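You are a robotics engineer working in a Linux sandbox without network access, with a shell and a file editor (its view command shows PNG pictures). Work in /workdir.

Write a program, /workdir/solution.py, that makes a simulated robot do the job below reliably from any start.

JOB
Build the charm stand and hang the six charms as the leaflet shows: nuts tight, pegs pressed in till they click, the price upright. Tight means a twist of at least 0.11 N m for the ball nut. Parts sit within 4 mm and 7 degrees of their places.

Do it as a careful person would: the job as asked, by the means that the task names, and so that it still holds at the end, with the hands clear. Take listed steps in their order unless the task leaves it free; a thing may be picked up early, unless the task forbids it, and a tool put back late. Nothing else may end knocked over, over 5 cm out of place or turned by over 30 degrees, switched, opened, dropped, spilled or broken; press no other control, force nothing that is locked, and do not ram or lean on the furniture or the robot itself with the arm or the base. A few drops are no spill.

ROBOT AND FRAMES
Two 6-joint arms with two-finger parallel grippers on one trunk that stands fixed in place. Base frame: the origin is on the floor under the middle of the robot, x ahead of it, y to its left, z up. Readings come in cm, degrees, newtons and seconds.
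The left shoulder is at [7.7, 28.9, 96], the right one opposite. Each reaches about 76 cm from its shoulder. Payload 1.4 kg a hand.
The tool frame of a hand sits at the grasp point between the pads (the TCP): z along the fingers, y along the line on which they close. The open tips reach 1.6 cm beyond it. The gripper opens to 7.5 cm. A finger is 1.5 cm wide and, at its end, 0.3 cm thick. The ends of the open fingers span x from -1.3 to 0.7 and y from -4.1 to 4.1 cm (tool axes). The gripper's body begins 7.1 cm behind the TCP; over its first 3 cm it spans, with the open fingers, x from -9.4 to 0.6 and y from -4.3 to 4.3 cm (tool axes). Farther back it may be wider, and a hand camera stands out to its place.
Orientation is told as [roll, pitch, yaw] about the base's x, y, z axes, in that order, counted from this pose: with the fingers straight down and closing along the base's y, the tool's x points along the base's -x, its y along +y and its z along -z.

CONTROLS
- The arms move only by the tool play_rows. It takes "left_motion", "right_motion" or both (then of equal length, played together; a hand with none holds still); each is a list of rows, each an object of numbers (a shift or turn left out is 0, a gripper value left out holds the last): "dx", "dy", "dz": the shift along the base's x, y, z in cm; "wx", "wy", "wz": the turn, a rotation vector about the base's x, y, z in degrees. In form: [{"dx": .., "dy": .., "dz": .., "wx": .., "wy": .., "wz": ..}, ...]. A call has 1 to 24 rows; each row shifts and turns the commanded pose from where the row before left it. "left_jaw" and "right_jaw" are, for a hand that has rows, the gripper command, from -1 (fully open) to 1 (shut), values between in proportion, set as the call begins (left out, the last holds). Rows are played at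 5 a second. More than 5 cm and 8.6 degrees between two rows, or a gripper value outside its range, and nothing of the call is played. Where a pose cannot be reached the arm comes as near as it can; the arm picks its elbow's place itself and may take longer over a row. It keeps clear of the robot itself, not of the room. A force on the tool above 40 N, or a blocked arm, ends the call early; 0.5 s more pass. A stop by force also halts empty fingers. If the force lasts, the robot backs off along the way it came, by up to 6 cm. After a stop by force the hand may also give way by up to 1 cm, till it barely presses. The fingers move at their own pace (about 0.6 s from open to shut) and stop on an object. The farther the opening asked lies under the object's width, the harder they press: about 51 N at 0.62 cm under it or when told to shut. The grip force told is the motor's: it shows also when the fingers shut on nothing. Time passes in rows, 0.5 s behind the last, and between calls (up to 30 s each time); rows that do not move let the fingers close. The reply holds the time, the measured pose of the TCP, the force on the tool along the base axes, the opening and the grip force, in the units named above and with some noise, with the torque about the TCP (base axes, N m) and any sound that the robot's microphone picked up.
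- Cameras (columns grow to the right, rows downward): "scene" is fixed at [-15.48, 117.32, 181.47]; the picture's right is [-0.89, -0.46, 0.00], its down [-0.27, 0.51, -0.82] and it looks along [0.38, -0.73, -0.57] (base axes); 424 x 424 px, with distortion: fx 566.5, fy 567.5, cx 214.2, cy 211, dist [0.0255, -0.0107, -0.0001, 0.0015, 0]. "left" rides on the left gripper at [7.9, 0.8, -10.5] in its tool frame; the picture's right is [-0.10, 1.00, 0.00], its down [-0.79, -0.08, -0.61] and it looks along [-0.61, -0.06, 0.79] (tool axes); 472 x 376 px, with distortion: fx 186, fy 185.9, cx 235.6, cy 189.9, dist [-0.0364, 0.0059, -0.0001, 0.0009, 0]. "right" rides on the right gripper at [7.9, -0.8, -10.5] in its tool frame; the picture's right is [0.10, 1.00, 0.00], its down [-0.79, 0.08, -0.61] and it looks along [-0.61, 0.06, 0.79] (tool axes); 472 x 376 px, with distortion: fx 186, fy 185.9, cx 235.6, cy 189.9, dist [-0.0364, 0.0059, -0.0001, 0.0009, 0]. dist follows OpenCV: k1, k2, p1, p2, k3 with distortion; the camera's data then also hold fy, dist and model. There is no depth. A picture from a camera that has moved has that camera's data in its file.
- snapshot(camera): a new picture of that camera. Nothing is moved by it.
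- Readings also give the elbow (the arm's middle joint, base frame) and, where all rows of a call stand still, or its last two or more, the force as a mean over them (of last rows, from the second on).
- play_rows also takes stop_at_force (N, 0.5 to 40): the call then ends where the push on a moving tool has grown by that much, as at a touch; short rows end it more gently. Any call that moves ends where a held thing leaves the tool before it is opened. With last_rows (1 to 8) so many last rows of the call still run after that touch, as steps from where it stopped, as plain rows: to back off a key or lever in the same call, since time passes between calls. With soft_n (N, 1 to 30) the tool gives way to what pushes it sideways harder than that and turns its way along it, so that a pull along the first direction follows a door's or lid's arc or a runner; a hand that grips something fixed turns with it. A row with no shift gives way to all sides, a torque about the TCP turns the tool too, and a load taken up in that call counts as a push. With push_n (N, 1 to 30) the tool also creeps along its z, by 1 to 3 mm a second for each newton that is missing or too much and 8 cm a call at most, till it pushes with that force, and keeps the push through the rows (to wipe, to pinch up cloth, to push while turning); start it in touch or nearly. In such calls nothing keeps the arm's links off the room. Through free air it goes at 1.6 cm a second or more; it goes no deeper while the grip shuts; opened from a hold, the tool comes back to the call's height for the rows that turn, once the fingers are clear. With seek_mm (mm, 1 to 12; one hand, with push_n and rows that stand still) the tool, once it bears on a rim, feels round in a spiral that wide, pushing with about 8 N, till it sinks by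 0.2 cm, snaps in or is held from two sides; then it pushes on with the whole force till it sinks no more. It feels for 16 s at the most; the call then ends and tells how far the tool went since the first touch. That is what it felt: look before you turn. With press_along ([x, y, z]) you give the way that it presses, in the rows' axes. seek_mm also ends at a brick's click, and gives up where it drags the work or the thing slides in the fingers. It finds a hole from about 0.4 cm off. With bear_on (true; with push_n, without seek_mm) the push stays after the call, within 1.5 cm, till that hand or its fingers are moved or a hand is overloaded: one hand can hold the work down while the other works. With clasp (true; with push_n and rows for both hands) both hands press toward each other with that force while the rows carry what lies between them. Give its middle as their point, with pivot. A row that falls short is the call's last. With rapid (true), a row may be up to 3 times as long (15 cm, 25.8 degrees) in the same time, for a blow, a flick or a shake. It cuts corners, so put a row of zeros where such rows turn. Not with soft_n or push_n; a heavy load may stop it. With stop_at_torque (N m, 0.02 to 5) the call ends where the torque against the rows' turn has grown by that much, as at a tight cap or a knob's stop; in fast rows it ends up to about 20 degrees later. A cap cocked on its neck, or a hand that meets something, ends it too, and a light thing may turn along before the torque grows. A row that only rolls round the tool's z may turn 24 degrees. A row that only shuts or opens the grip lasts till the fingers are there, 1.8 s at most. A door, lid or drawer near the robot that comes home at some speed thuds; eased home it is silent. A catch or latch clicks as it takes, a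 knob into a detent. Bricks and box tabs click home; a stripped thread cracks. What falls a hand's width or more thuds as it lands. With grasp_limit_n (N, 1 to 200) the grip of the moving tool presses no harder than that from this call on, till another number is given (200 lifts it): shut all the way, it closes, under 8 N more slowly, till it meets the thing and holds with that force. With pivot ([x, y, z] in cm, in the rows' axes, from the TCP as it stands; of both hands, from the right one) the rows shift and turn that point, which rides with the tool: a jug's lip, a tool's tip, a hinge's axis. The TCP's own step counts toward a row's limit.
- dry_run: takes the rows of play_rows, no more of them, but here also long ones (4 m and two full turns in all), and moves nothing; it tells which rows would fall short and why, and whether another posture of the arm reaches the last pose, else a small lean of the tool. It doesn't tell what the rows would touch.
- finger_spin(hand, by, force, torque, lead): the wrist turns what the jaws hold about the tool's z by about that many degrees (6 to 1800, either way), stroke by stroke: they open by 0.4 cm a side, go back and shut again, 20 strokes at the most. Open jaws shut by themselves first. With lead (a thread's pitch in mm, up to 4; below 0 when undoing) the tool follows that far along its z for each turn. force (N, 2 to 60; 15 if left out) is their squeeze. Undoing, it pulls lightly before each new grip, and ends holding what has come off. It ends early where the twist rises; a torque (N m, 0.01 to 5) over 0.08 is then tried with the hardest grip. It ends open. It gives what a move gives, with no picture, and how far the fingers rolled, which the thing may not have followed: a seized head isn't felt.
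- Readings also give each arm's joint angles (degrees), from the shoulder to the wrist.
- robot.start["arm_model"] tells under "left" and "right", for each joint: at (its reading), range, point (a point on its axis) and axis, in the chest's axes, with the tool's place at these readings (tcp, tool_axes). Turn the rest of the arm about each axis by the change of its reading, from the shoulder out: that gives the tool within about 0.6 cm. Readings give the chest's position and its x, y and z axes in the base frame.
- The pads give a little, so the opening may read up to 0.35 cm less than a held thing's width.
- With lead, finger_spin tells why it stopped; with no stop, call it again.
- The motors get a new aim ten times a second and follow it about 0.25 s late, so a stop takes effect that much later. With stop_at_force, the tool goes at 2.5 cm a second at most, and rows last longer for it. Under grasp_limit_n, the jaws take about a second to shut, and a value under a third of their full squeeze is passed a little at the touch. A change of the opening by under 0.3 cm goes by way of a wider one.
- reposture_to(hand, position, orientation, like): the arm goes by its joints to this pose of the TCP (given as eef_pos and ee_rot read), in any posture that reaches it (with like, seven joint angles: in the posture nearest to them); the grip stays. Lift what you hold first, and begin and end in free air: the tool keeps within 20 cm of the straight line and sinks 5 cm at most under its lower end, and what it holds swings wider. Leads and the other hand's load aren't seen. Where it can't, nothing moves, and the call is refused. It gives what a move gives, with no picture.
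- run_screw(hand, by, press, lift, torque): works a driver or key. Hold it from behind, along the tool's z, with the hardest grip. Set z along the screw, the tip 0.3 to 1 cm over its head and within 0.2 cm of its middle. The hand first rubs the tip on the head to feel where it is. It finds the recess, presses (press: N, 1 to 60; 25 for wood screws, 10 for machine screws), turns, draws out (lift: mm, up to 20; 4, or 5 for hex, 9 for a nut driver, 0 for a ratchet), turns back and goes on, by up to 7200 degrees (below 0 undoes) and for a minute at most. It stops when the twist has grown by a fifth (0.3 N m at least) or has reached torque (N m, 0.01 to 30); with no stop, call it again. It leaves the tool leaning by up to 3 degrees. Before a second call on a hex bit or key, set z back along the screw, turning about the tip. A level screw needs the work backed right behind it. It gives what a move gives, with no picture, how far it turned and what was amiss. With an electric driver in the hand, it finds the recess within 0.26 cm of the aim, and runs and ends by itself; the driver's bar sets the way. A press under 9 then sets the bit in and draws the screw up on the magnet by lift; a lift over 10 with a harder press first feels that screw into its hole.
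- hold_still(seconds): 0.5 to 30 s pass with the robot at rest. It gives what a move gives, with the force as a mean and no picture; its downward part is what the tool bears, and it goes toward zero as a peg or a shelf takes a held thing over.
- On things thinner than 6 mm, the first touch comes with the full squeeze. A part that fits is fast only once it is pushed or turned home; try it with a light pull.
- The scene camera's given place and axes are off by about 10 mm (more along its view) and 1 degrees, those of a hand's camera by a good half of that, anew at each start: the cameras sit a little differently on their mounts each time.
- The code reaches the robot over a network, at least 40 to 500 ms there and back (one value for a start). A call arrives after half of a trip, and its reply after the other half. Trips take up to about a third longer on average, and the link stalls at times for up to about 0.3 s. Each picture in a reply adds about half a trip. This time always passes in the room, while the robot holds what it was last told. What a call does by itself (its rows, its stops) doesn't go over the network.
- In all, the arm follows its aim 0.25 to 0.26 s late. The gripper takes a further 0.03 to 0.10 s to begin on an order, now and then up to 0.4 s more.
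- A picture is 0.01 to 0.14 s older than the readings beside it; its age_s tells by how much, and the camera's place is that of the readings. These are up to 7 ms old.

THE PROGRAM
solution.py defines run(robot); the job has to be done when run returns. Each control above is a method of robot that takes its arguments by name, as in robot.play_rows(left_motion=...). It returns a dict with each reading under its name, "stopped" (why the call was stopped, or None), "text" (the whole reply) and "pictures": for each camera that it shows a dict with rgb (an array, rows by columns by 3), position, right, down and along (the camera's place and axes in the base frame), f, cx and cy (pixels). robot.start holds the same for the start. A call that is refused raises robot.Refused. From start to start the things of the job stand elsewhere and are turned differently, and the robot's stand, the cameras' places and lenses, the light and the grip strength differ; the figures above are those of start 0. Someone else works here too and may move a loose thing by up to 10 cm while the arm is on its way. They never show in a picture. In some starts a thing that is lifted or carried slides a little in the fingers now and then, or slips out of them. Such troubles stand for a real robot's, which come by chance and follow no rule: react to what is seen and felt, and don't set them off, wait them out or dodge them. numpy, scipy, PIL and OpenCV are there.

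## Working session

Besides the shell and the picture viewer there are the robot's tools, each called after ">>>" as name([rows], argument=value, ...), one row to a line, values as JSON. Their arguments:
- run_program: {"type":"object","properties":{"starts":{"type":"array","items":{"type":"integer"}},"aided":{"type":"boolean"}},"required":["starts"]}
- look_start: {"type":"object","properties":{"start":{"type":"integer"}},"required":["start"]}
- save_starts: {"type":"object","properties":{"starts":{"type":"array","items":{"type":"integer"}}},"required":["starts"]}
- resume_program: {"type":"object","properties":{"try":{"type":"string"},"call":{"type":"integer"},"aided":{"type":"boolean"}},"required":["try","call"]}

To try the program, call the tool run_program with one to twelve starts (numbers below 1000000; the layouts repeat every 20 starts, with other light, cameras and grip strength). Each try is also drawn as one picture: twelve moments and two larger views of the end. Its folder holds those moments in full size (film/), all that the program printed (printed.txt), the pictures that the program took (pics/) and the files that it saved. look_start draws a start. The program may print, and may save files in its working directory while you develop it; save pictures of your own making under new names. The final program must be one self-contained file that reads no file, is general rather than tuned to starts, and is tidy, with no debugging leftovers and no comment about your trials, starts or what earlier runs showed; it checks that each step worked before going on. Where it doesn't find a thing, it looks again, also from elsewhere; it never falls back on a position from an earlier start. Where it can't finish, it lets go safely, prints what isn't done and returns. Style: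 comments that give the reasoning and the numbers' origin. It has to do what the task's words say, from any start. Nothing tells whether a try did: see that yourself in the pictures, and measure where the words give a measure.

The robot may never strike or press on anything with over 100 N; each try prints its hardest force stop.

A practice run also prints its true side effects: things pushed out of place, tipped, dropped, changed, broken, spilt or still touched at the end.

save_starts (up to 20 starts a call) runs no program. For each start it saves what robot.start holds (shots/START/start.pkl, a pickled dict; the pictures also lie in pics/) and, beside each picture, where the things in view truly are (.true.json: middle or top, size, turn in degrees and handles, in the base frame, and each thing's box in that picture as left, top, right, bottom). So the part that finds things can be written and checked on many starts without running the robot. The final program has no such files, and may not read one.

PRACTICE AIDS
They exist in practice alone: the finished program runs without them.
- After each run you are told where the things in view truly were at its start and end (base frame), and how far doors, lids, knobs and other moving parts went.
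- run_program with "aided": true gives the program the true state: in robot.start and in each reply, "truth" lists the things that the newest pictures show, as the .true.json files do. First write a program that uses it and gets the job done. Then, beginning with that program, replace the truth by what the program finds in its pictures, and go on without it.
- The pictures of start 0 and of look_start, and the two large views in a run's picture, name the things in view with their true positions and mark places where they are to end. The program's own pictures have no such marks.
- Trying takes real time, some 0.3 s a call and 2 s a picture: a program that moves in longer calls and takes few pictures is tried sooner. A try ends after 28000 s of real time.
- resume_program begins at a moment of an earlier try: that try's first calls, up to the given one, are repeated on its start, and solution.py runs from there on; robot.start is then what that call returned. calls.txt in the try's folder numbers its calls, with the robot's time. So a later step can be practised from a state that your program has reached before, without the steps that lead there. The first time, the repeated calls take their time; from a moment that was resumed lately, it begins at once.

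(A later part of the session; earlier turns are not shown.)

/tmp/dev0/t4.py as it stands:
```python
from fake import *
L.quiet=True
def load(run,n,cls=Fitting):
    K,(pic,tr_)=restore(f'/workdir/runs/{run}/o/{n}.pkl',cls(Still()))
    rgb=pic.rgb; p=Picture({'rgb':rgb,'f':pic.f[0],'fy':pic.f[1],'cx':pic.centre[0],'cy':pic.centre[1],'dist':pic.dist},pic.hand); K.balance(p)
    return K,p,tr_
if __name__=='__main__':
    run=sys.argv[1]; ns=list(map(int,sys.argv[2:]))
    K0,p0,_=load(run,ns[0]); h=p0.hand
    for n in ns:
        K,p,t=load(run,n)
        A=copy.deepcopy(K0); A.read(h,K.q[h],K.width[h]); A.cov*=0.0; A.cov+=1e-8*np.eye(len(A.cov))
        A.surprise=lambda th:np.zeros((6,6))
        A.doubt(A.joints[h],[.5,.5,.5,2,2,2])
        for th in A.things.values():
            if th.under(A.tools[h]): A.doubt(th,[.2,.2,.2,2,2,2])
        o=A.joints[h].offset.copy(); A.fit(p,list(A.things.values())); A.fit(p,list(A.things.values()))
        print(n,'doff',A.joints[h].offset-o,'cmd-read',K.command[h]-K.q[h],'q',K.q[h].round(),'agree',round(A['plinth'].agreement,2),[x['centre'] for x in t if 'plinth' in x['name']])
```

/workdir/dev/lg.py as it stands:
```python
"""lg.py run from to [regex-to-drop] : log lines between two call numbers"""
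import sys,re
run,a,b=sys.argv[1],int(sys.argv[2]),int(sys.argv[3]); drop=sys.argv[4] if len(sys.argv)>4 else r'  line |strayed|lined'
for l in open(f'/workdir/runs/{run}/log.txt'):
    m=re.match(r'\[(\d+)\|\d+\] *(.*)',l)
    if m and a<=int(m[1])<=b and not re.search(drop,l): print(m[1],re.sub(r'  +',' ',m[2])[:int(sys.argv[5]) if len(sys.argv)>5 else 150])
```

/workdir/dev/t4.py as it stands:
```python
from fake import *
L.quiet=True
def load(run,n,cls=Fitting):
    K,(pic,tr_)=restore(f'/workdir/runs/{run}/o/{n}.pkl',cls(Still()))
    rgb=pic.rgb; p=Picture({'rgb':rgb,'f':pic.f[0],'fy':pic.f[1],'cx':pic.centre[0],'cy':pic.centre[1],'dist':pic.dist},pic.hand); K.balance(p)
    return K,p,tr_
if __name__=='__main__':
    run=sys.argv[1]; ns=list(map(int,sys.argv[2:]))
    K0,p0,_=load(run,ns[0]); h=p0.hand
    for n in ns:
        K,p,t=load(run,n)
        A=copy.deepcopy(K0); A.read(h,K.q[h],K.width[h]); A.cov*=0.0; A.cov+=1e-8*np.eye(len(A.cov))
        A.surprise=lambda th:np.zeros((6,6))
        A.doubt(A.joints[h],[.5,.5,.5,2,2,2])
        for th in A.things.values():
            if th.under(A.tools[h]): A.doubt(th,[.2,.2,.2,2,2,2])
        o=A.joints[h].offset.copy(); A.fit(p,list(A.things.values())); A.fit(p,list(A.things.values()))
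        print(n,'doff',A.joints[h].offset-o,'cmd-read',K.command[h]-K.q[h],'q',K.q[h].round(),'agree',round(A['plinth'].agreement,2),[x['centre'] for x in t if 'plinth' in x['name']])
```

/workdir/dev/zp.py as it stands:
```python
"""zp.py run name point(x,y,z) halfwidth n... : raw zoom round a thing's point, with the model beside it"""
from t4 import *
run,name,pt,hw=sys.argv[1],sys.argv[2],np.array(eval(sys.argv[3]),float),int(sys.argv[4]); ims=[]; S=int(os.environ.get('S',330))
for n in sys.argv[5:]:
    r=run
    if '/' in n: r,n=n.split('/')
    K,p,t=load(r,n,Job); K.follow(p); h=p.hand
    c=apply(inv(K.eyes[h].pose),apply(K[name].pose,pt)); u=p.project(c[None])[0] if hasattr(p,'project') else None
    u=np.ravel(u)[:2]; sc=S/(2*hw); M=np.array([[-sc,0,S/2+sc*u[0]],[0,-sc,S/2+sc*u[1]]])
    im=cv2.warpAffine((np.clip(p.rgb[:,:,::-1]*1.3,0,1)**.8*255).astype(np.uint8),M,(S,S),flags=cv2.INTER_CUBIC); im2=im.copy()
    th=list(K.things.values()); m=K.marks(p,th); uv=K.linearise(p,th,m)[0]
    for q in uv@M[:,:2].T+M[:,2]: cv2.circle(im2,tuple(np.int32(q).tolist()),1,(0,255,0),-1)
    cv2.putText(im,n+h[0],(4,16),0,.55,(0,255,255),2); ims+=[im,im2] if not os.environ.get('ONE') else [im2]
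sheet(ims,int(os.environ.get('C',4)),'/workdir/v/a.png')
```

```bash
cd /workdir; sed -n 300,540p src/40_vision.py
```

```text
    def uncertainty(self, frame, other, point=(0, 0, 0)):
        """Standard deviations, along frame's axes, of its point against other."""
        J = carry(pose(-np.asarray(point, float))) @ self.relative(other, frame)
        return np.sqrt(np.diag(J @ self.cov @ J.T))

    def bodies(self):
        return [*self.things.values(), *self.tools.values(), *self.fingers["left"], *self.fingers["right"]]

    def balance(self, pic):
        """Takes out the camera's colour cast, which the table in its first picture gives."""
        if pic.hand not in self.white:
            grid = np.stack(np.meshgrid(np.arange(30.0, 70), np.arange(-35.0, 35), [TABLE]), -1).reshape(-1, 3)
            Q = apply(inv(self.eyes[pic.hand].pose), grid)
            uv = pic.project(Q)
            tints = sample(pic.tint, uv[pic.within(Q, uv)][None])[0]
            self.white[pic.hand] = np.median(tints[tints[:, 2] > np.percentile(tints[:, 2], 55)], axis=0)
        pic.tint -= self.white[pic.hand]

    def marks(self, pic, things):
        """Points about 3 pixels apart on the visible edges: rows as from Shape.edges, and whose they are."""
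        camera = self.eyes[pic.hand].pose
        to_camera = inv(camera)
        rows, points = [np.zeros((0, 13))], [np.zeros((0, 3))]
        for i, thing in enumerate(things):
            T = to_camera @ thing.pose
            E = thing.shape.edges(inv(T)[:3, 3])
            Q = apply(T, E[:, :3])
            uv = pic.project(Q)
            length = np.linalg.norm(pic.project(Q + 0.01 * E[:, 3:6] @ T[:3, :3].T) - uv, axis=1) * 100 * E[:, 9]
            keep = pic.within(Q, uv) & (np.diff(np.floor(np.cumsum(np.minimum(length, 3)) / 3), prepend=0) > 0)
            keep &= Q[:, 2] > 6  # nearer than that, a millimetre is more than the search reaches
            rows.append(np.column_stack([E[keep], np.full(keep.sum(), i)]))
            points.append(Q[keep])
        rows, points = np.vstack(rows), np.vstack(points)
        rays, free = unit(points), np.ones(len(rows), bool)
        for body in self.bodies():
            T = to_camera @ body.pose
            back = inv(T)
            own = np.array([thing is body for thing in things])[rows[:, 12].astype(int)]
            gripper = body.name not in self.things
            for planes, middle, radius, opaque in body.shape.solids:
                middle = apply(T, middle)
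                near = free & (np.linalg.norm(np.cross(rays, middle), axis=1) < radius + 0.3) & ~(own & gripper)
                if opaque and near.any():
                    # The gripper is taken a little larger, so that its edges aren't mistaken for a part's.
                    free[near] = ~blocked(back[:3, 3], apply(back, points[near]), planes, 0.15 if gripper else -0.02)
        return rows[free]

    def linearise(self, pic, things, marks):
        """Where the marks fall in the picture, their normals, their depth and their response.

        That is given both to a move in the camera's axes and to each of the filter's numbers."""
        eye = self.eyes[pic.hand]
        to_camera = inv(eye.pose)
        owner = marks[:, 12].astype(int)
        T = np.array([to_camera @ thing.pose for thing in things])[owner]
        Q, tangent, out = np.einsum("nij,nkj->kni", T[:, :3, :3], marks[:, :9].reshape(-1, 3, 3))
        Q = Q + T[:, :3, 3]
        uv = pic.project(Q)
        lens = np.stack([(pic.project(Q + 0.01 * axis) - uv) * 100 for axis in np.eye(3)], -1)
        normal = unit(np.einsum("nij,nj->ni", lens, tangent)[:, ::-1] * [1, -1])
        G = np.einsum("ni,nij->nj", normal, lens)
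        sign = np.where((G * out).sum(1) < 0, -1, 1)[:, None]
        G = sign * np.hstack([G, np.radians(np.cross(Q, G))])
        J = np.zeros((len(marks), len(self.cov)))
        for i in np.unique(owner):
            J[owner == i] = G[owner == i] @ self.relative(things[i], eye)
        return uv, normal * sign, Q[:, 2], G, J

    def correct(self, J, offset, weight, moved):
        """One step of the iterated filter; moved is how far the earlier steps went."""
        used = np.nonzero(J.any(0))[0]
        J, cov = J[:, used], self.cov[:, used]
        information = J.T @ (J * weight[:, None])
        gain = np.linalg.solve(np.eye(len(used)) + cov[used] @ information, cov.T).T
        total = gain @ (J.T @ (weight * offset) + information @ moved[used])
        for frame in self.frames:
            frame.nudge((total - moved)[frame.rows])
        gained = gain @ information @ cov.T
        return total, (gained + gained.T) / 2

    def anneal(self, score, G, cov):
        """The offsets, by a move with that covariance, which put most marks on steps; and their log odds."""
        count, reach = len(G), score.shape[1] // 2
        A = G @ np.linalg.cholesky(cov + 1e-9 * np.eye(6))
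        moves = self.random.normal(size=(700, 6)) * np.linspace(0, 1.6, 700)[:, None]
        for blur in (4.0, 2.6, 1.7, 1.1, 1.0):
            table = np.minimum(cv2.filter2D(score, -1, np.exp(-0.5 * (np.arange(-9.0, 10) / blur) ** 2)[None]), 1)
            columns = np.clip(np.rint(moves @ A.T).astype(int) + reach, 0, 2 * reach)
            odds = table[np.arange(count), columns].sum(1) * 0.6 / (1 + count / 120) - 0.5 * (moves ** 2).sum(1)
            best = moves[np.argsort(-odds)[:15]]
            # Steps that move the marks by about the blur, and so go far along what few marks fix.
            stride = np.linalg.cholesky(np.linalg.inv(np.eye(6) + A.T @ A * 6 / (count * blur ** 2)))
            moves = np.vstack([best, np.repeat(best, 20, 0) + self.random.normal(size=(300, 6)) @ stride.T])
        return A @ best[0], odds.max()

    def surprise(self, thing):
        """The covariance of what may happen to a thing unannounced: a push, or a slide in the fingers."""
        if thing.parent in self.tools.values():
            A = carry(inv(thing.local)) * IN_FINGERS * 5
        elif thing.parent is None:
            A = np.diag(ON_TABLE * 0.7)
        else:
            A = np.diag(SHIFTY.get((kind_of(thing.name), thing.parent.name), np.zeros(6)))
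        return A @ A.T

    def catch(self, pic, things, marks):
        """Brings the estimate near enough for a narrow search, the best seen things first.

        Each move is tried on a whole thing's edges, so that no edge is taken for its neighbour."""
        eye, owner = self.eyes[pic.hand], marks[:, 12].astype(int)
        families = [np.array([other.under(thing) for other in things])[owner] for thing in things]
        moved, told = np.zeros(len(self.cov)), np.zeros_like(self.cov)
        for thing, family in sorted(zip(things, families), key=lambda pair: -pair[1].sum()):
            own = marks[family][::max(1, math.ceil(family.sum() / 160))]
            if len(own) < 8 or thing.rows is None:
                continue
            uv, normal, _, G, J = self.linearise(pic, things, own)
            R, extra = self.relative(thing, eye), self.surprise(thing)
            covs = [R @ self.cov @ R.T, R @ self.cov @ R.T + R[:, thing.rows] @ extra @ R[:, thing.rows].T]
            reach = 2.2 * math.sqrt(((G @ covs[1]) * G).sum(1).max())
            if reach < 3:
                continue
            score = pic.steps(own, uv, normal, int(min(reach + 4, 45)))[1]
            offset, odds = self.anneal(score, G, covs[0])
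            if extra.any():
                other, other_odds = self.anneal(score, G, covs[1])
                if other_odds > odds + 4:
                    log("   surprise", thing.name, odds, other_odds, np.abs(other).max())  #D
                    self.cov[thing.rows, thing.rows] += extra
                    offset = other
            hits = pic.match(own, uv + offset[:, None] * normal, normal, np.full(len(own), 1.5))[1]
            step, gained = self.correct(J, offset, hits * (hits.mean() > 0.15) * 8 / (8 + len(own)), 0 * moved)
            moved, told = moved + step, told + gained
            self.cov -= gained
        self.cov += told
        return moved

    def fit(self, pic, things):
        """Draws the estimate onto the picture, first by a wide search and then by a narrow one."""
        for thing in things:
            thing.tally = np.zeros((2, 2), int)
        moved = self.catch(pic, things, self.marks(pic, things)) if things else None
        marks = self.marks(pic, things) if things else []
        if len(marks) < 8:
            return
        owner = marks[:, 12].astype(int)
        # The errors along one thing's edges go together, so many points count for less each.
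        crowd = 1 + np.bincount(owner)[owner] / 30
        for spread in (2.2, 1.6, 1.2, 1.0):
            uv, normal, depth, G, J = self.linearise(pic, things, marks)
            offset, weight, visible = pic.match(marks, uv, normal, np.hypot(spread, 0.04 * pic.f[0] / depth))
            variance = (0.3 ** 2 + (0.02 * pic.f[0] / depth) ** 2 + 0.1 * (spread - 1) ** 2) * crowd
            moved, gained = self.correct(J, offset, weight / variance, moved)
        self.cov -= gained
        telling = visible & (marks[:, 11] == OUTLINE)
        for i, thing in enumerate(things):
            own = telling & (owner == i)
            axes = (inv(self.eyes[pic.hand].pose) @ self.root(thing).pose)[:3, :2]
            across = np.abs(G[own, :3] @ axes).argmax(1)
            thing.tally = np.array([np.bincount(k, minlength=2) for k in (across, across[weight[own] > 0.2])])

    def probes(self, pic, things, frame, margin, most=70, eye=None):
        """Pairs of points just inside and outside the coloured outlines, in frame's axes.

        With eye, a point in those axes, they are all taken, not only those that pic should show."""
        if eye is None:
            marks = self.marks(pic, things)
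        rows = []
        for i, thing in enumerate(things):
            T = inv(frame.pose) @ thing.pose
            E = marks[marks[:, 12] == i] if eye is None else thing.shape.edges(apply(inv(T), eye))
            E = E[(E[:, 11] == OUTLINE) & (E[:, 10] < M["white"])]
            P, out = apply(T, E[:, :3]), E[:, 6:9] @ T[:3, :3].T
            rows.append(np.column_stack([P - min(margin, 0.45) * out, P + margin * out, E[:, 10], E[:, 9]]))
        rows = np.vstack(rows)
        if len(rows) > most:
            share = np.cumsum(np.ones(len(rows)) if eye is None else rows[:, 7])
            rows = rows[np.searchsorted(share, (np.arange(most) + 0.5) * share[-1] / most)]
        return rows

    def climb(self, pic, probes, start, spread, rounds=4, tries=200):
        """A random search for the best pose near start, in ever smaller steps."""
        for i in range(rounds):
            steps = self.random.normal(size=(tries, 6)) * spread * 0.55 ** i
            steps[0] = 0
            poses = start @ twists(steps)
            rating = pic.rate(probes, poses)
            start = poses[rating.argmax()]
        return start, rating.max()

    def aim(self, pic, things):
        """Turns a camera whose direction is still vague until the known things fall into place."""
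        eye = self.eyes[pic.hand]
        probes = self.probes(pic, things, eye, 0.8, 120)
        if len(probes) > 20:
            turn = self.climb(pic, probes, np.eye(4), [0, 0, 0, 4, 4, 3], 4, 700)[0]
            marks = self.marks(pic, things)
            uv, normal, _, _, J = self.linearise(pic, things, marks)
            points = np.array([apply(turn @ inv(eye.pose) @ things[int(m[12])].pose, m[:3]) for m in marks])
            offset = ((pic.project(points) - uv) * normal).sum(1)
            self.cov -= self.correct(J, offset, np.full(len(marks), 0.3 / len(marks)), np.zeros(len(self.cov)))[1]

    def seat(self, pic):
        """Finds how the camera sits on its hand from where the open fingers show."""
        eye, fingers = self.eyes[pic.hand], self.fingers[pic.hand]
        probes = self.probes(pic, fingers, eye, 0.25, 80)
        eye.local = eye.local @ inv(self.climb(pic, probes, np.eye(4), [0.6, 0.6, 0.9, 0, 0, 0], 5, 400)[0])
        self.fit(pic, fingers)
        return min(finger.agreement for finger in fingers) > 0.6

    def root(self, thing):
        return thing if thing.parent is None else self.root(thing.parent)

    def family(self, thing):
        return [other for other in self.things.values() if other.under(thing)]

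    def search(self, pic, things, places, headings):
        """The best pose on the table for things[0] and what it carries, and its rating."""
        camera = self.eyes[pic.hand].pose
        to_camera = inv(camera)
        found = []
        for angle in headings:
            eye = rot([0, 0, -angle]) @ (camera[:3, 3] - places.mean(0))
            probes = self.probes(pic, things, things[0], 1.0, 40, eye)
            poses = np.tile(flat(0, 0, angle), (len(places), 1, 1))
            poses[:, :3, 3] = places
            rating = pic.rate(probes, to_camera @ poses)
            found += [(rating[i], poses[i]) for i in np.argsort(-rating)[:2]]
        best = None, 0.0
        for _, T in sorted(found, key=lambda f: -f[0])[:6]:
            probes = self.probes(pic, things, things[0], 0.5, 90, apply(inv(T), camera[:3, 3]))
            T, rating = self.climb(pic, probes, to_camera @ T, [0.7, 0.7, 0, 0, 0, 3 * (len(headings) > 1)], 3, 80)
            best = max(best, (camera @ T, rating), key=lambda f: f[1])
        return best
```

```bash
cd /workdir; for r in 61 62 66 76; do echo == $r; grep -E "STEP peg|PECK peg|touched|pressed|snapped" runs/038_start$r/log.txt | sed 's/\[(.*//' | cut -c1-110 | head -48; done
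```

```text
== 61
[164|256] STEP peg 1
[198|306]   touched [-0.02  0.01  0.12]
[203|310]   pressed 7 [-0.19  0.15  0.13]
[207|312] PECK peg 5 0 [False] [ 0.01 -0.01  0.  ] [-0.19  0.15  0.13] 
[217|324]   touched [-0.56  0.12  0.11]
[222|328]   pressed 7 [-0.18  0.64  0.19]
[226|331] PECK peg 5 1 [False] [-0.17  0.02  0.01] [-0.18  0.64  0.19] 
[233|339]   touched [-0.63  0.1   0.02]
[238|343]   pressed 7 [-0.23  0.53  0.18]
[242|346] PECK peg 5 2 [False] [-0.17  0.03 -0.  ] [-0.23  0.53  0.18] 
[254|358]   touched [ 0.02 -0.08  0.11]
[259|362]   pressed 7 [-0.18  0.12  0.17]
[263|365] PECK peg 5 3 [False] [-0.17 -0.02  0.  ] [-0.18  0.12  0.17] 
[276|380]   touched [-0.59  0.01  0.03]
[279|382]   pressed 7 [-0.19  0.58  0.13]
[283|385] PECK peg 5 4 [False] [-0.17 -0.05 -0.01] [-0.19  0.58  0.13] 
[295|398]   touched [ 0.1   0.08 -0.19]
[298|400]   pressed 7 [ 0.47  0.4  -0.19]
[301|404]   snapped 14
[302|405] PECK peg 5 5 [ True] [-0.17  0.02 -0.03] [ 0.77  0.37 -0.15] 
[308|412] STEP peg 2
[344|463]   touched [ 0.11  0.07 -0.04]
[349|466]   pressed 7 [ 0.44  0.2  -0.1 ]
[352|472]   snapped 14
[353|473] PECK peg 0 0 [ True] [-0.01  0.   -0.  ] [ 0.76  0.31 -0.12] 
[359|480] STEP peg 3
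[388|526]   touched [-0.    0.01  0.02]
[393|530]   pressed 7 [-0.12 -0.35  0.4 ]
[397|532] PECK peg 2 0 [False] [-0.  0.  0.] [-0.12 -0.35  0.4 ] 
[404|540]   touched [0.06 0.05 0.  ]
[409|544]   pressed 7 [-0.12  0.    0.12]
[413|547] PECK peg 2 1 [False] [-0.1  -0.01 -0.01] [-0.12  0.    0.12] 
[419|554]   touched [ 0.05 -0.02  0.04]
[424|558]   pressed 7 [-0.14  0.04  0.17]
[428|561] PECK peg 2 2 [False] [-0.11 -0.   -0.02] [-0.14  0.04  0.17] 
[439|573]   touched [-0.05 -0.03  0.01]
[444|577]   pressed 7 [-0.12  0.01  0.13]
[448|580] PECK peg 2 3 [False] [-0.11 -0.03 -0.01] [-0.12  0.01  0.13] 
[455|588]   touched [ 0.1  -0.15  0.  ]
[460|592]   pressed 7 [-0.12  0.05  0.1 ]
[464|594] PECK peg 2 4 [False] [-0.11 -0.05  0.  ] [-0.12  0.05  0.1 ] 
[470|601]   touched [ 0.1  -0.01 -0.  ]
[475|605]   pressed 7 [-0.11  0.12  0.11]
[479|608] PECK peg 2 5 [False] [-0.11 -0.06  0.01] [-0.11  0.12  0.11] 
[494|624]   touched [ 0.3  -0.04 -0.06]
[499|628]   pressed 7 [-0.11  0.08  0.01]
[507|634] PECK peg 2 6 [False] [-0.11 -0.05  0.03] [-0.11  0.08  0.01] 
[518|646]   touched [-0.34  0.04 -0.  ]
== 62
[210|375] STEP peg 1
[234|422]   touched [-0.19 -0.01  0.02]
[237|424]   pressed 7 [ 0.45  0.11 -0.12]
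[240|430]   snapped 14
[241|431] PECK peg 0 0 [ True] [-0.01  0.    0.  ] [0.72 0.12 0.01] 
[247|440] STEP peg 2
[286|508]   touched [ 0.01 -0.04 -0.1 ]
[291|513]   pressed 7 [-0.07  0.09 -0.05]
[295|518] PECK peg 1 0 [False] [-0. -0. -0.] [-0.07  0.09 -0.05] 
[299|524]   touched [ 0.13 -0.06 -0.04]
[304|529]   pressed 7 [ 0.61 -0.05 -0.08]
[307|536]   snapped 14
[308|537] PECK peg 1 1 [ True] [-0.06 -0.02  0.01] [ 0.75 -0.15 -0.05] 
[314|546] STEP peg 3
[338|593]   touched [-0.04  0.06  0.  ]
[341|596]   pressed 7 [ 0.43  0.1  -0.16]
[344|602]   snapped 14
[345|603] PECK peg 4 0 [ True] [-0.01  0.    0.  ] [ 0.79  0.19 -0.  ] 
[351|611] STEP peg 4
[373|655]   touched [0.26 0.11 0.03]
[378|660]   pressed 7 [ 0.53  0.02 -0.03]
[381|667]   snapped 14
[382|668] PECK peg 3 0 [ True] [0. 0. 0.] [0.82 0.17 0.05] 
[388|677] STEP peg 5
[415|726]   touched [-0.3   0.09  0.04]
[420|731]   pressed 7 [-0.12  0.35  0.19]
[428|741] PECK peg 5 0 [False] [-0.01  0.   -0.  ] [-0.12  0.35  0.19] 
[431|746]   touched [0.3  0.02 0.02]
[436|751]   pressed 7 [ 0.52 -0.17  0.03]
[442|763]   snapped 18
[443|764] PECK peg 5 1 [ True] [-0.1   0.03 -0.02] [ 0.78 -0.07  0.11] 
[449|772] STEP peg 6
[480|827]   touched [ 0.19 -0.04 -0.14]
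[485|832]   pressed 7 [ 0.59  0.07 -0.08]
[488|839]   snapped 14
[489|840] PECK peg 2 0 [ True] [ 0. -0. -0.] [ 0.88 -0.22 -0.  ] 
== 66
[169|282] STEP peg 1
[203|328]   touched [-0.03  0.01  0.04]
[206|330]   pressed 7 [-0.11  0.14  0.21]
[210|333] PECK peg 3 0 [False] [0.   0.01 0.  ] [-0.11  0.14  0.21] 
[219|344]   touched [ 0.11 -0.1  -0.01]
[222|346]   pressed 7 [-0.1   0.07  0.09]
[230|353] PECK peg 3 1 [False] [-0.09  0.03  0.01] [-0.1   0.07  0.09] 
[233|357]   touched [-0.37 -0.04 -0.1 ]
[236|359]   pressed 7 [-0.17  0.35  0.06]
[240|362] PECK peg 3 2 [False] [-0.09 -0.04  0.02] [-0.17  0.35  0.06] 
[252|376]   touched [-0.1  -0.09 -0.07]
[255|378]   pressed 7 [-0.15  0.12  0.08]
[263|385] PECK peg 3 3 [False] [-0.09 -0.09  0.02] [-0.15  0.12  0.08] 
[274|398]   touched [-0.4   0.16 -0.04]
[277|400]   pressed 7 [-0.17  0.5   0.12]
[281|403] PECK peg 3 4 [False] [-0.11  0.13  0.  ] [-0.17  0.5   0.12] 
[294|418]   touched [-0.5  -0.07 -0.01]
[297|420]   pressed 7 [-0.18  0.37  0.12]
[301|423] PECK peg 3 5 [False] [-0.08 -0.14  0.01] [-0.18  0.37  0.12] 
[317|442]   touched [-0.52  0.18  0.09]
[320|444]   pressed 7 [-0.17  0.64  0.24]
[328|451] PECK peg 3 6 [False] [-0.11  0.13  0.03] [-0.17  0.64  0.24] 
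[345|470]   touched [ 0.   -0.33  0.06]
[348|472]   pressed 7 [-0.1  -0.09  0.2 ]
[352|475] PECK peg 3 7 [False] [-0.08 -0.17  0.02] [-0.1  -0.09  0.2 ] 
[359|484]   touched [-0.19  0.12  0.12]
[362|485]   pressed 7 [-0.13  0.21  0.25]
[366|489] PECK peg 3 8 [False] [-0.11  0.12  0.02] [-0.13  0.21  0.25] 
[394|536]   touched [ 0.19 -0.04  0.06]
[397|538]   pressed 7 [-0.09  0.15  0.17]
[401|541] PECK peg 3 0 [False] [ 0.01 -0.   -0.  ] [-0.09  0.15  0.17] 
[409|551]   touched [-0.53 -0.02 -0.06]
[412|552]   pressed 7 [-0.19  0.5   0.14]
[416|556] PECK peg 3 1 [False] [-0.06 -0.03  0.  ] [-0.19  0.5   0.14] 
[425|566]   touched [-0.02  0.04  0.06]
[428|569]   pressed 7 [-0.12  0.03  0.22]
[432|572] PECK peg 3 2 [False] [-0.08 -0.02  0.02] [-0.12  0.03  0.22] 
[443|585]   touched [-0.54  0.04  0.03]
[446|587]   pressed 7 [-0.18  0.52  0.21]
[450|591] PECK peg 3 3 [False] [-0.08 -0.03  0.04] [-0.18  0.52  0.21] 
[461|603]   touched [-0.05  0.05 -0.03]
[464|605]   pressed 7 [-0.13  0.07  0.06]
[472|613] PECK peg 3 4 [False] [-0.09  0.03  0.05] [-0.13  0.07  0.06] 
[484|627]   touched [-0.18  0.03  0.02]
[487|628]   pressed 7 [-0.15  0.19  0.18]
[491|632] PECK peg 3 5 [False] [-0.09 -0.02  0.03] [-0.15  0.19  0.18] 
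[499|642]   touched [ 0.12 -0.04  0.03]
[502|643]   pressed 7 [-0.11 -0.    0.16]
== 76
[504|1101] STEP peg 1
[587|1260]   touched [ 0.32 -0.02 -0.02]
[592|1264]   pressed 7 [ 0.47  0.07 -0.19]
[595|1271]   snapped 14
[596|1272] PECK peg 4 0 [ True] [0.01 0.   0.  ] [ 0.42 -0.08  0.02] 
[602|1281] STEP peg 2
[647|1357]   touched [-0.31 -0.09 -0.17]
[650|1359]   pressed 7 [-0.3   0.13 -0.29]
[654|1363] PECK peg 5 0 [False] [-0.01 -0.02  0.  ] [-0.3   0.13 -0.29] 
[669|1384]   touched [-0.51 -0.18 -0.08]
[672|1386]   pressed 7 [-0.34 -0.41 -0.05]
[676|1390] PECK peg 5 1 [False] [-0.23 -0.14  0.03] [-0.34 -0.41 -0.05] 
[691|1410]   touched [-0.44 -0.22 -0.12]
[696|1415]   pressed 7 [-0.47 -0.3  -0.17]
[700|1419] PECK peg 5 2 [False] [-0.27 -0.18  0.05] [-0.47 -0.3  -0.17] 
[705|1427]   touched [-0.32  0.07  0.04]
[710|1431]   pressed 7 [-0.54 -0.05 -0.18]
[714|1435] PECK peg 5 3 [False] [-0.3   0.07  0.01] [-0.54 -0.05 -0.18] 
[725|1450]   touched [-0.37  0.22  0.01]
[728|1452]   pressed 7 [-0.48  0.14 -0.18]
[732|1457] PECK peg 5 4 [False] [-0.3   0.23 -0.03] [-0.48  0.14 -0.18] 
[744|1473]   touched [-0.68 -0.15 -0.04]
[747|1475]   pressed 7 [-0.55  0.03 -0.18]
[751|1480] PECK peg 5 5 [False] [-0.29 -0.19  0.06] [-0.55  0.03 -0.18] 
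[754|1485]   touched [-0.61  0.26  0.03]
[759|1490]   pressed 7 [-0.56  0.21 -0.39]
[763|1493] PECK peg 5 6 [False] [-0.3   0.26 -0.04] [-0.56  0.21 -0.39] 
[778|1514]   touched [-0.38 -0.08  0.16]
[781|1516]   pressed 7 [-0.51 -0.14 -0.01]
[785|1520] PECK peg 5 7 [False] [-0.3  -0.15  0.05] [-0.51 -0.14 -0.01] 
[799|1539]   touched [-0.21  0.07 -0.16]
[804|1543]   pressed 7 [-0.51 -0.01 -0.47]
[813|1555] PECK peg 5 8 [False] [-0.31  0.11 -0.09] [-0.51 -0.01 -0.47] 
[847|1618]   touched [0.08 0.04 0.02]
[852|1623]   pressed 7 [-0.31 -0.12 -0.09]
[856|1627] PECK peg 5 0 [False] [-0.01  0.02 -0.01] [-0.31 -0.12 -0.09] 
[862|1637]   touched [-0.76 -0.11  0.05]
[867|1641]   pressed 7 [-0.39  0.22 -0.06]
[876|1652] PECK peg 5 1 [False] [-0.26 -0.14  0.03] [-0.39  0.22 -0.06] 
[890|1671]   touched [-0.27 -0.1  -0.08]
[895|1675]   pressed 7 [-0.48 -0.27 -0.29]
[899|1679] PECK peg 5 2 [False] [-0.29 -0.07 -0.  ] [-0.48 -0.27 -0.29] 
[909|1693]   touched [-0.53 -0.24  0.06]
[914|1698]   pressed 7 [-0.52 -0.33 -0.11]
[923|1708] PECK peg 5 3 [False] [-0.31 -0.22  0.05] [-0.52 -0.33 -0.11] 
[932|1721]   touched [-0.23  0.24 -0.07]
[937|1726]   pressed 7 [-0.6   0.16 -0.35]
[941|1730] PECK peg 5 4 [False] [-0.32  0.23 -0.  ] [-0.6   0.16 -0.35] 
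```

```bash
cd /workdir; python3 dev/lg.py 038_start66 169 235 'strayed' 170 | head -90; cat dev/ov.py
```

```text
169 LOOK 68 right pegrack:0.49/35
169 PLACED price 57 0.93 [-0. -0.03 -0.03] [ 0.07 -0.01 -0.16] [(52.5, -5.9, 77.1, -87.0, 0)] [(55.9, -5.6, 74.9, -87.0, 0)]
169 DONE price 89 s cpu 36
169 CHECKPOINT price call 169
169 STEP draw
169 DONE draw 0 s cpu 36
169 CHECKPOINT draw call 169
169 STEP peg 1
169 peg plans [[2.1, 2.1, 2.1, 2.1, 2.1, 2.1], [2.2, 2.2, 2.2, 2.2, 3.7, 4.8]] [[2.7, 2.7, 2.5, 2.8, 2.8, 3.0], [2.7, 2.7, 2.5, 2.7, 2.8, 3.8]]
169 PLAN peg 3 left [-5.07 0. 0.87] [ 0.77 0. -0.64] NoneType
171 LOOK 69 left nut0:0.53/15 star:0.25/12 tree:0.20/10 house:0.50/10
171 CHECK peg 3 27 0.96
173 LOOK 70 left peg1:0.56/36 star:0.00/10 flower:0.53/19 butterfly:0.54/13 tree:0.00/10 house:0.50/10
173 CHECK peg 3 27 0.7
175 at grip [0.14 0.04 0.11] [-0.18 0.18 -0.1 ]
176 clasp peg 3 left 1.22 of 1.4
178 LOOK 71 left peg3:0.36/11 star:0.25/12 butterfly:0.46/13
178 PICKED peg 3 11 0.36 3.06
180 LOOK 72 left peg3:0.54/13 house:0.15/20
182 surprise peg 3 0.33 9.46 10.69
182 LOOK 73 right header:0.29/21 pegrack:0.50/18 peg3:0.50/90
185 LOOK 74 left peg3:0.45/11 house:0.21/19
186 LOOK 75 right pegrack:0.42/19 peg3:0.78/77
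186 line [-0.01 0.31 -0.22] [0.32]
187 line [ 0. -0.01 -0.06] [0.18]
187 lined [-0.67 -0.04 -0.06] [0.05 0.12 0.04] elbow 92.59
187 line [ 0. -0.01 -0.06] [0.58]
188 line [ 0. -0.03 0.01] [0.58]
189 line [ 0. -0.04 0.02] [0.59]
190 line [ 0. -0.05 0.03] [0.56]
191 line [-0.01 0.13 0.04] [0.41]
192 line [ 0. -0.03 0.06] [0.54]
193 line [ 0. -0.02 0.04] [0.54]
194 line [ 0. -0.02 0.08] [0.55]
195 line [-0.01 0.14 0.07] [0.33]
196 line [ 0.01 -0.15 0.08] [0.62]
197 line [ 0. -0.09 0.08] [1.01]
198 line [-0.01 0.21 -0.44] [0.42]
199 line [-0.01 0.13 -0.06] [0.31]
200 line [-0. 0. 0.05] [0.41]
201 line [ 0. -0.02 0.06] [0.41]
202 line [ 0. -0.02 0.05] [0.41]
203 line [-0. 0. 0.04] [0.38]
203 touched [-0.03 0.01 0.04]
205 LOOK 76 left peg3:0.45/11 house:0.14/14
206 LOOK 77 right pegrack:0.47/17 peg3:0.66/76
206 pressed 7 [-0.11 0.14 0.21]
209 LOOK 78 left peg3:0.45/11 house:0.20/20
210 LOOK 79 right pegrack:0.40/15 peg3:0.78/79
210 PECK peg 3 0 [False] [0. 0.01 0. ] [-0.11 0.14 0.21] [(58.1, -5.5, 89.5, -87.0, 90), (39.6, 4.3, 75.8, -95.0, 90)]
210 line [-0.01 0.27 0.07] [0.11]
211 line [-0. 0.05 -0.07] [0.16]
212 line [-0. 0.04 -0.06] [0.18]
212 lined [-0.77 0.03 -0.05] [0.05 0.12 0.04] elbow 94.31
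212 line [-0. 0.04 -0.06] [0.58]
213 line [-0. 0.05 -0.04] [0.57]
214 line [-0. 0.06 -0.02] [0.56]
214 line [-0. 0.06 -0.02] [1.01]
215 line [ 0. -0.08 -0.18] [0.22]
216 line [ 0.01 -0.09 -0.19] [0.16]
217 line [ 0. -0.09 -0.17] [0.15]
218 line [ 0.01 -0.12 -0.1 ] [0.17]
219 line [ 0.01 -0.14 -0.02] [0.15]
219 touched [ 0.11 -0.1 -0.01]
221 surprise charm rack 4.55 9.05 3.47
221 LOOK 80 left peg3:0.45/11 house:0.12/16
222 surprise rail 9.49 14.39 4.42
222 LOOK 81 right pegrack:0.40/15 peg3:0.72/74
222 pressed 7 [-0.1 0.07 0.09]
225 surprise charm rack 7.45 12.39 2.77
225 LOOK 82 left peg3:0.64/11 house:0.26/19
226 LOOK 83 right pegrack:0.43/14 peg3:0.78/83
229 LOOK 84 left peg3:0.55/11 house:0.26/19
230 LOOK 85 right pegrack:0.47/19 peg3:0.72/75
230 PECK peg 3 1 [False] [-0.09 0.03 0.01] [-0.1 0.07 0.09] [(58.1, -5.5, 89.5, -87.0, 90), (39.6, 4.3, 75.8, -95.0, 90)]
230 line [-0. 0.03 -0.04] [-0.08]
230 lined [-0.51 -0.03 -0.02] [0.03 0.09 0.02] elbow 94.07
230 line [-0. 0.03 -0.04] [0.32]
231 line [-0. -0. -0.13] [0.18]
232 line [-0. 0.02 -0.14] [0.17]
233 line [-0. 0.01 -0.12] [0.18]
233 line [-0. 0.01 -0.12] [0.63]
233 touched [-0.37 -0.04 -0.1 ]
235 surprise charm rack 5.67 10.1 3.2
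235 LOOK 86 left peg3:0.45/11 house:0.24/17
"""ov.py run cols scale n[:x0,y0,x1,y1] ... -> v/a.png"""
import sys,cv2,numpy as np,glob
run,cols,sc=sys.argv[1],int(sys.argv[2]),float(sys.argv[3]); ims=[]; crop=None
for a in sys.argv[4:]:
    n,*c=a.split(':'); r=run
    if '/' in n: r,n=n.split('/')
    im=cv2.imread(f'/workdir/runs/{r}/o/{n}.jpg')
    if c: crop=list(map(int,c[0].split(','))) if c[0] else None
    if crop: im=im[crop[1]:crop[3],crop[0]:crop[2]]
    im=cv2.resize(im,None,fx=sc,fy=sc,interpolation=cv2.INTER_AREA if sc<1 else cv2.INTER_CUBIC); cv2.putText(im,n,(4,16),0,.55,(0,255,255),2); ims.append(im)
H=max(i.shape[0] for i in ims); W=max(i.shape[1] for i in ims); ims=[np.pad(i,((0,H-i.shape[0]),(0,W-i.shape[1]),(0,0))) for i in ims]
ims+=[0*ims[0]]*(-len(ims)%cols); cv2.imwrite('/workdir/v/a.png',np.vstack([np.hstack(ims[i:i+cols]) for i in range(0,len(ims),cols)]))
```

```bash
cd /workdir; python3 dev/ov.py 038_start66 2 0.8 74 75 76 77
```

```text
(no output)
```

View /workdir/v/a.png

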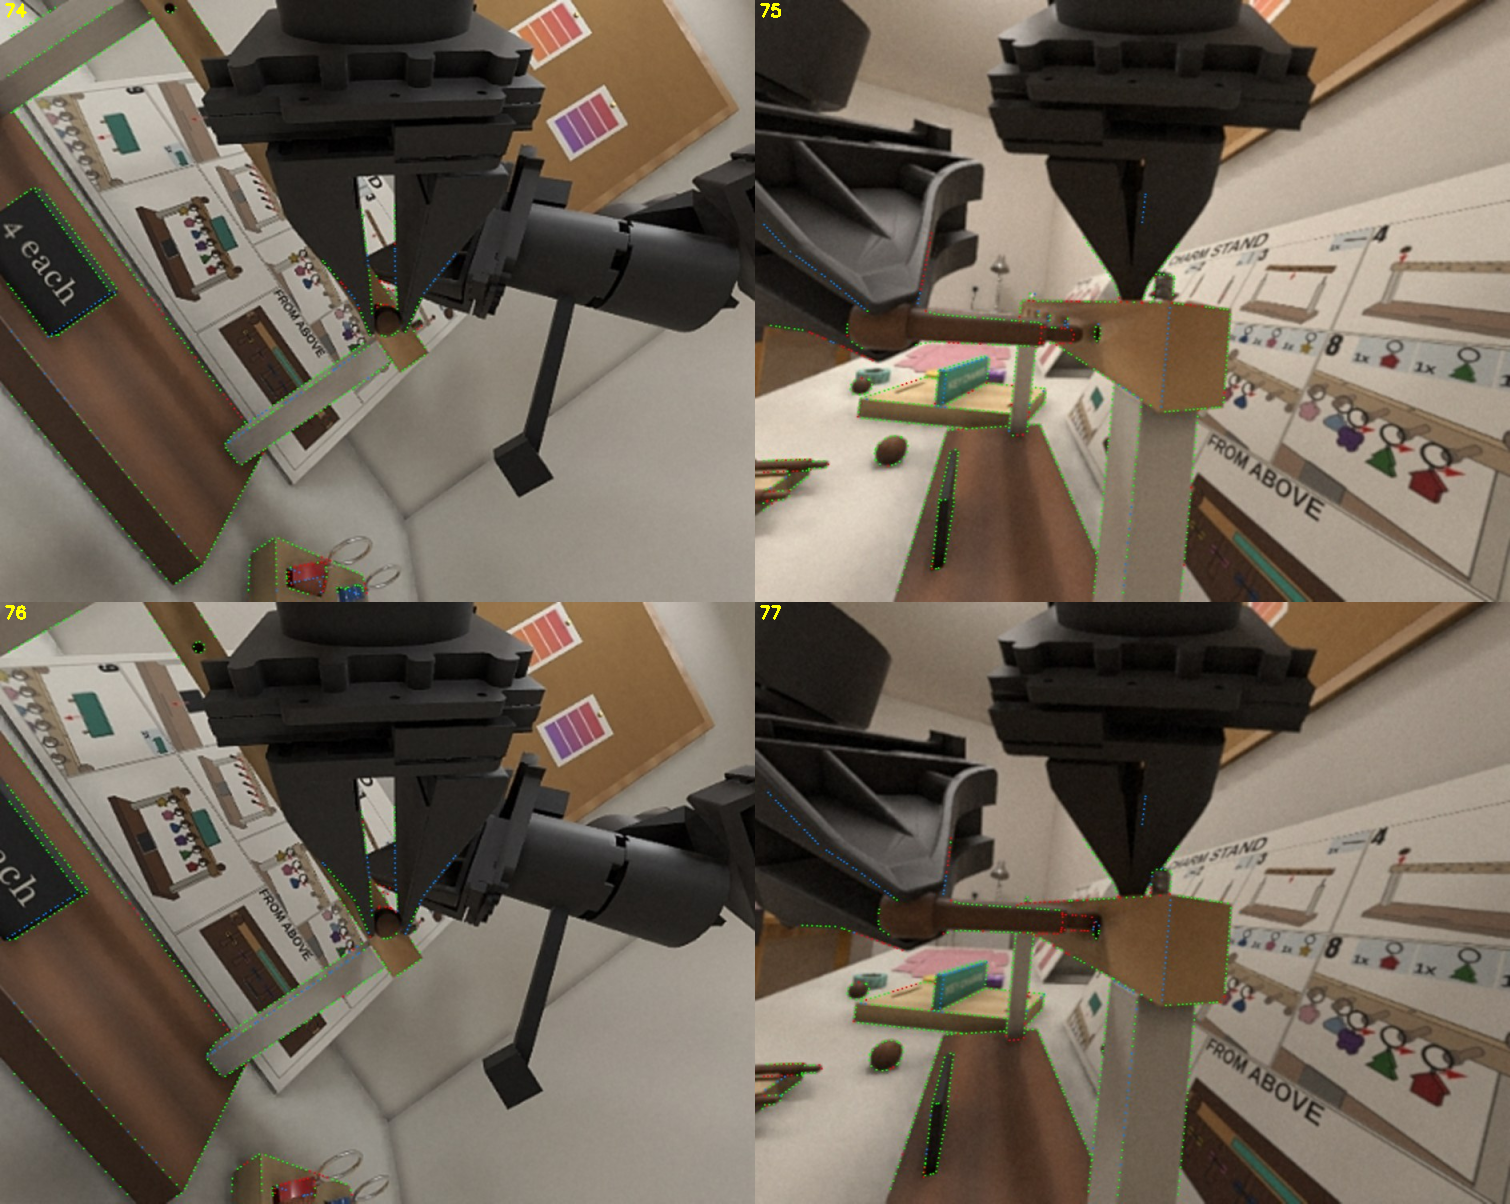

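```bash
cd /workdir; S=380 C=4 python3 dev/zp.py 038_start66 "peg 3" 0.3,0,0 28 73 75 77 81 74 76
```

```text
(no output)
```

View /workdir/v/a.png

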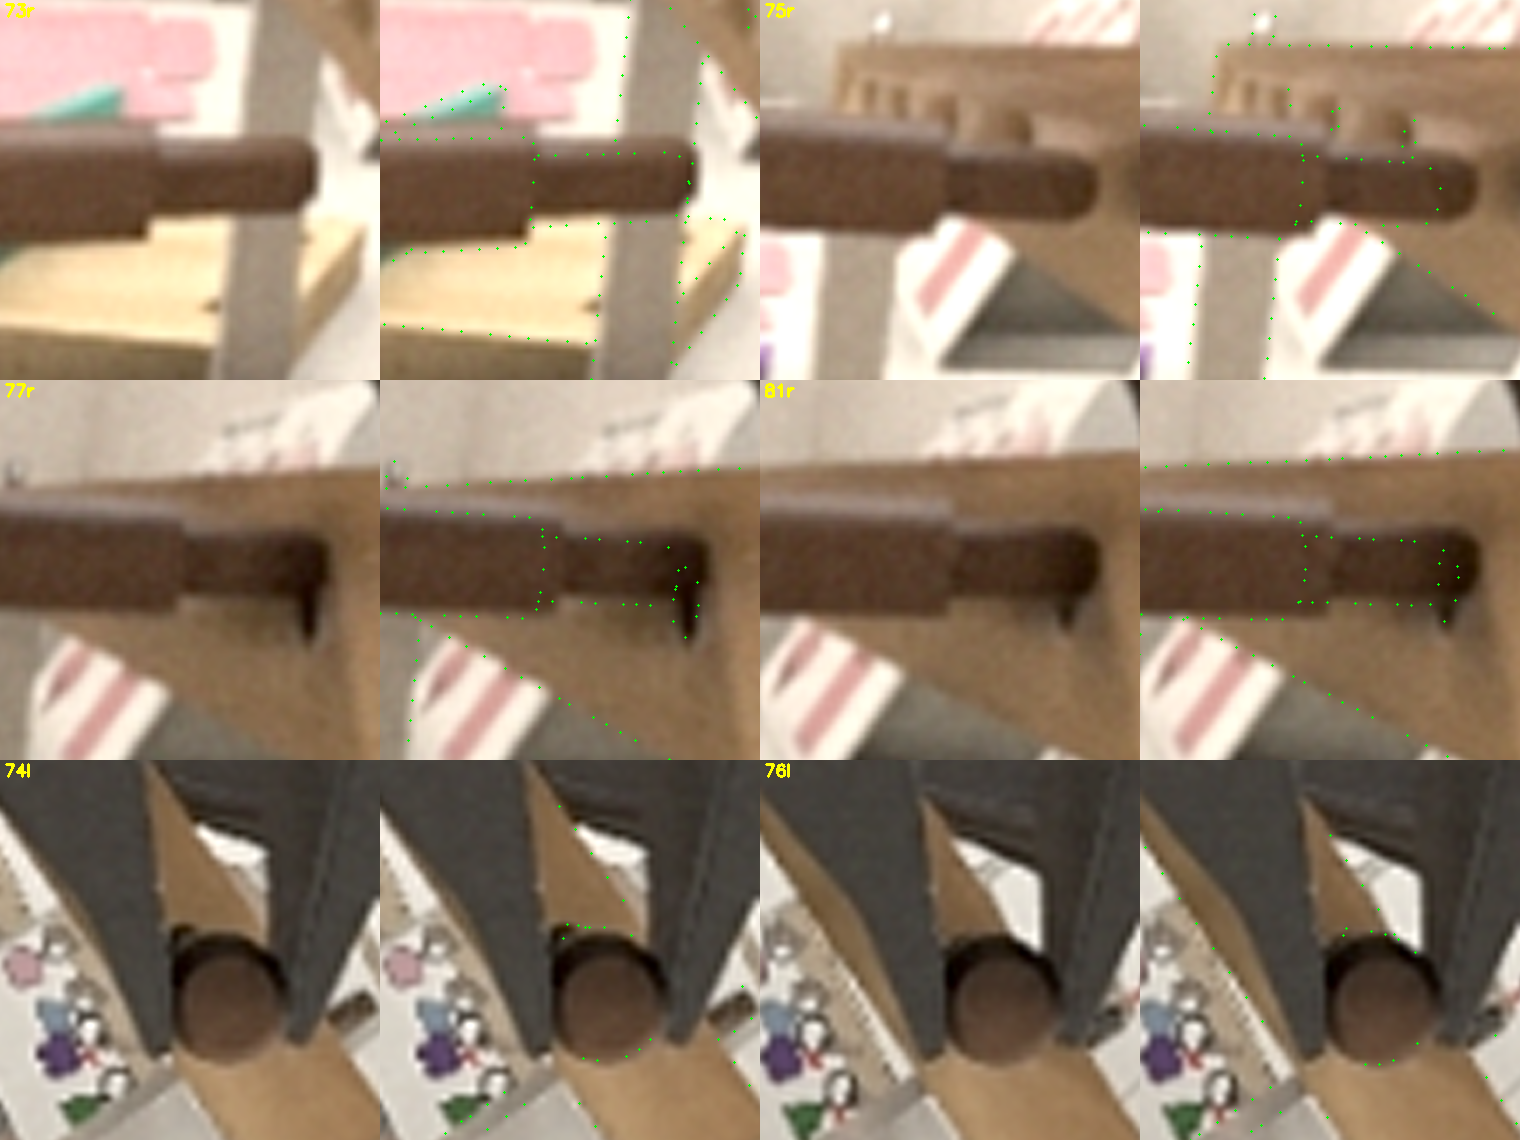

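```bash
cd /workdir; S=750 C=2 python3 dev/zp.py 038_start66 "peg 3" " -1.8,0,0" 85 73 75; grep END runs/038_start62/log.txt; grep -h "PLACED peg" runs/038_start6[12]/log.txt | cut -c1-220
```

```text
[765|1302] END stand plinth [58.9, -4.7, 74.9] -89.0 0
[765|1302] END stand post [60.5, 9.5, 82.9] -89.0 2
[765|1302] END stand post [61.0, -18.9, 82.9] 91.0 2
[765|1302] END peg rail [60.5, -4.7, 89.5] -89.0 93
[765|1302] END star charm [57.5, 6.7, 86.9] -86.0 1
[765|1302] END flower charm [57.7, 2.2, 86.9] -88.0 2
[765|1302] END cloud charm [58.1, -2.5, 87.3] -82.0 1
[765|1302] END butterfly charm [58.2, -7.1, 87.0] -91.0 3
[765|1302] END tree charm [57.9, -11.7, 87.0] -85.0 2
[765|1302] END house charm [58.1, -16.2, 87.0] -86.0 1
[765|1302] END header sign [60.4, -4.7, 92.2] -89.0 3
[765|1302] END price board [55.5, -4.8, 77.1] -88.0 0
[765|1302] END ball nut [39.2, 21.5, 75.2] -31.0 0
[765|1302] END ball nut [39.4, 12.0, 75.2] -87.0 0
[765|1302] END charm peg [58.0, -16.3, 89.4] -92.0 93
[765|1302] END charm peg [57.5, 6.7, 89.4] -86.0 93
[307|409] PLACED peg 5 112 0.6 [-0.22  0.03 -0.09] [ 0.01 -0.52 -0.75] [(56.2, -3.9, 89.5, -90.0, 92), (39.4, 2.0, 75.8, -91.0, 90)] [(54.5, -4.0, 74.9, -89.0, 0)]
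[358|477] PLACED peg 0 108 0.62 [-0.21  0.03 -0.04] [ 0.01 -0.27 -0.68] [(56.3, -3.9, 89.5, -89.0, 92), (53.7, -10.8, 89.5, -90.0, 91)] [(54.5, -4.0, 74.9, -89.0, 0)]
[246|436] PLACED peg 0 94 0.55 [-0.15  0.05 -0.12] [ 0.02 -0.56 -1.56] [(60.4, -4.1, 89.6, -89.0, 93), (57.9, -15.7, 89.5, -91.0, 92)] [(58.9, -4.7, 74.9, -89.0, 0)]
[313|542] PLACED peg 1 102 0.59 [-0.1  -0.01 -0.09] [-0.   -0.51  0.41] [(60.6, -4.8, 89.5, -89.0, 92), (58.0, -16.3, 89.4, -91.0, 92)] [(58.9, -4.7, 74.9, -89.0, 0)]
[350|608] PLACED peg 4 80 0.5 [-0.09  0.01 -0.1 ] [ 0.01 -0.28 -0.55] [(60.6, -4.6, 89.5, -89.0, 92), (58.0, -16.2, 89.4, -91.0, 92)] [(58.9, -4.7, 74.9, -89.0, 0)]
[387|673] PLACED peg 3 87 0.78 [-0.01 -0.01 -0.04] [ 0.01 -0.04 -0.07] [(60.6, -4.7, 89.5, -89.0, 91), (58.1, -16.2, 89.4, -91.0, 91)] [(58.9, -4.7, 74.9, -89.0, 0)]
[448|769] PLACED peg 5 83 0.6 [-0.03 -0.01 -0.04] [ 0.   -0.01  0.22] [(60.6, -4.6, 89.5, -89.0, 92), (58.1, -16.2, 89.4, -91.0, 92)] [(58.9, -4.7, 74.9, -89.0, 0)]
[494|845] PLACED peg 2 32 0.53 [-0.02  0.02 -0.01] [ 0.   -0.1  -0.72] [(60.4, -4.8, 89.5, -89.0, 92), (57.9, -16.3, 89.4, -92.0, 92)] [(58.9, -4.7, 74.9, -89.0, 0)]
```

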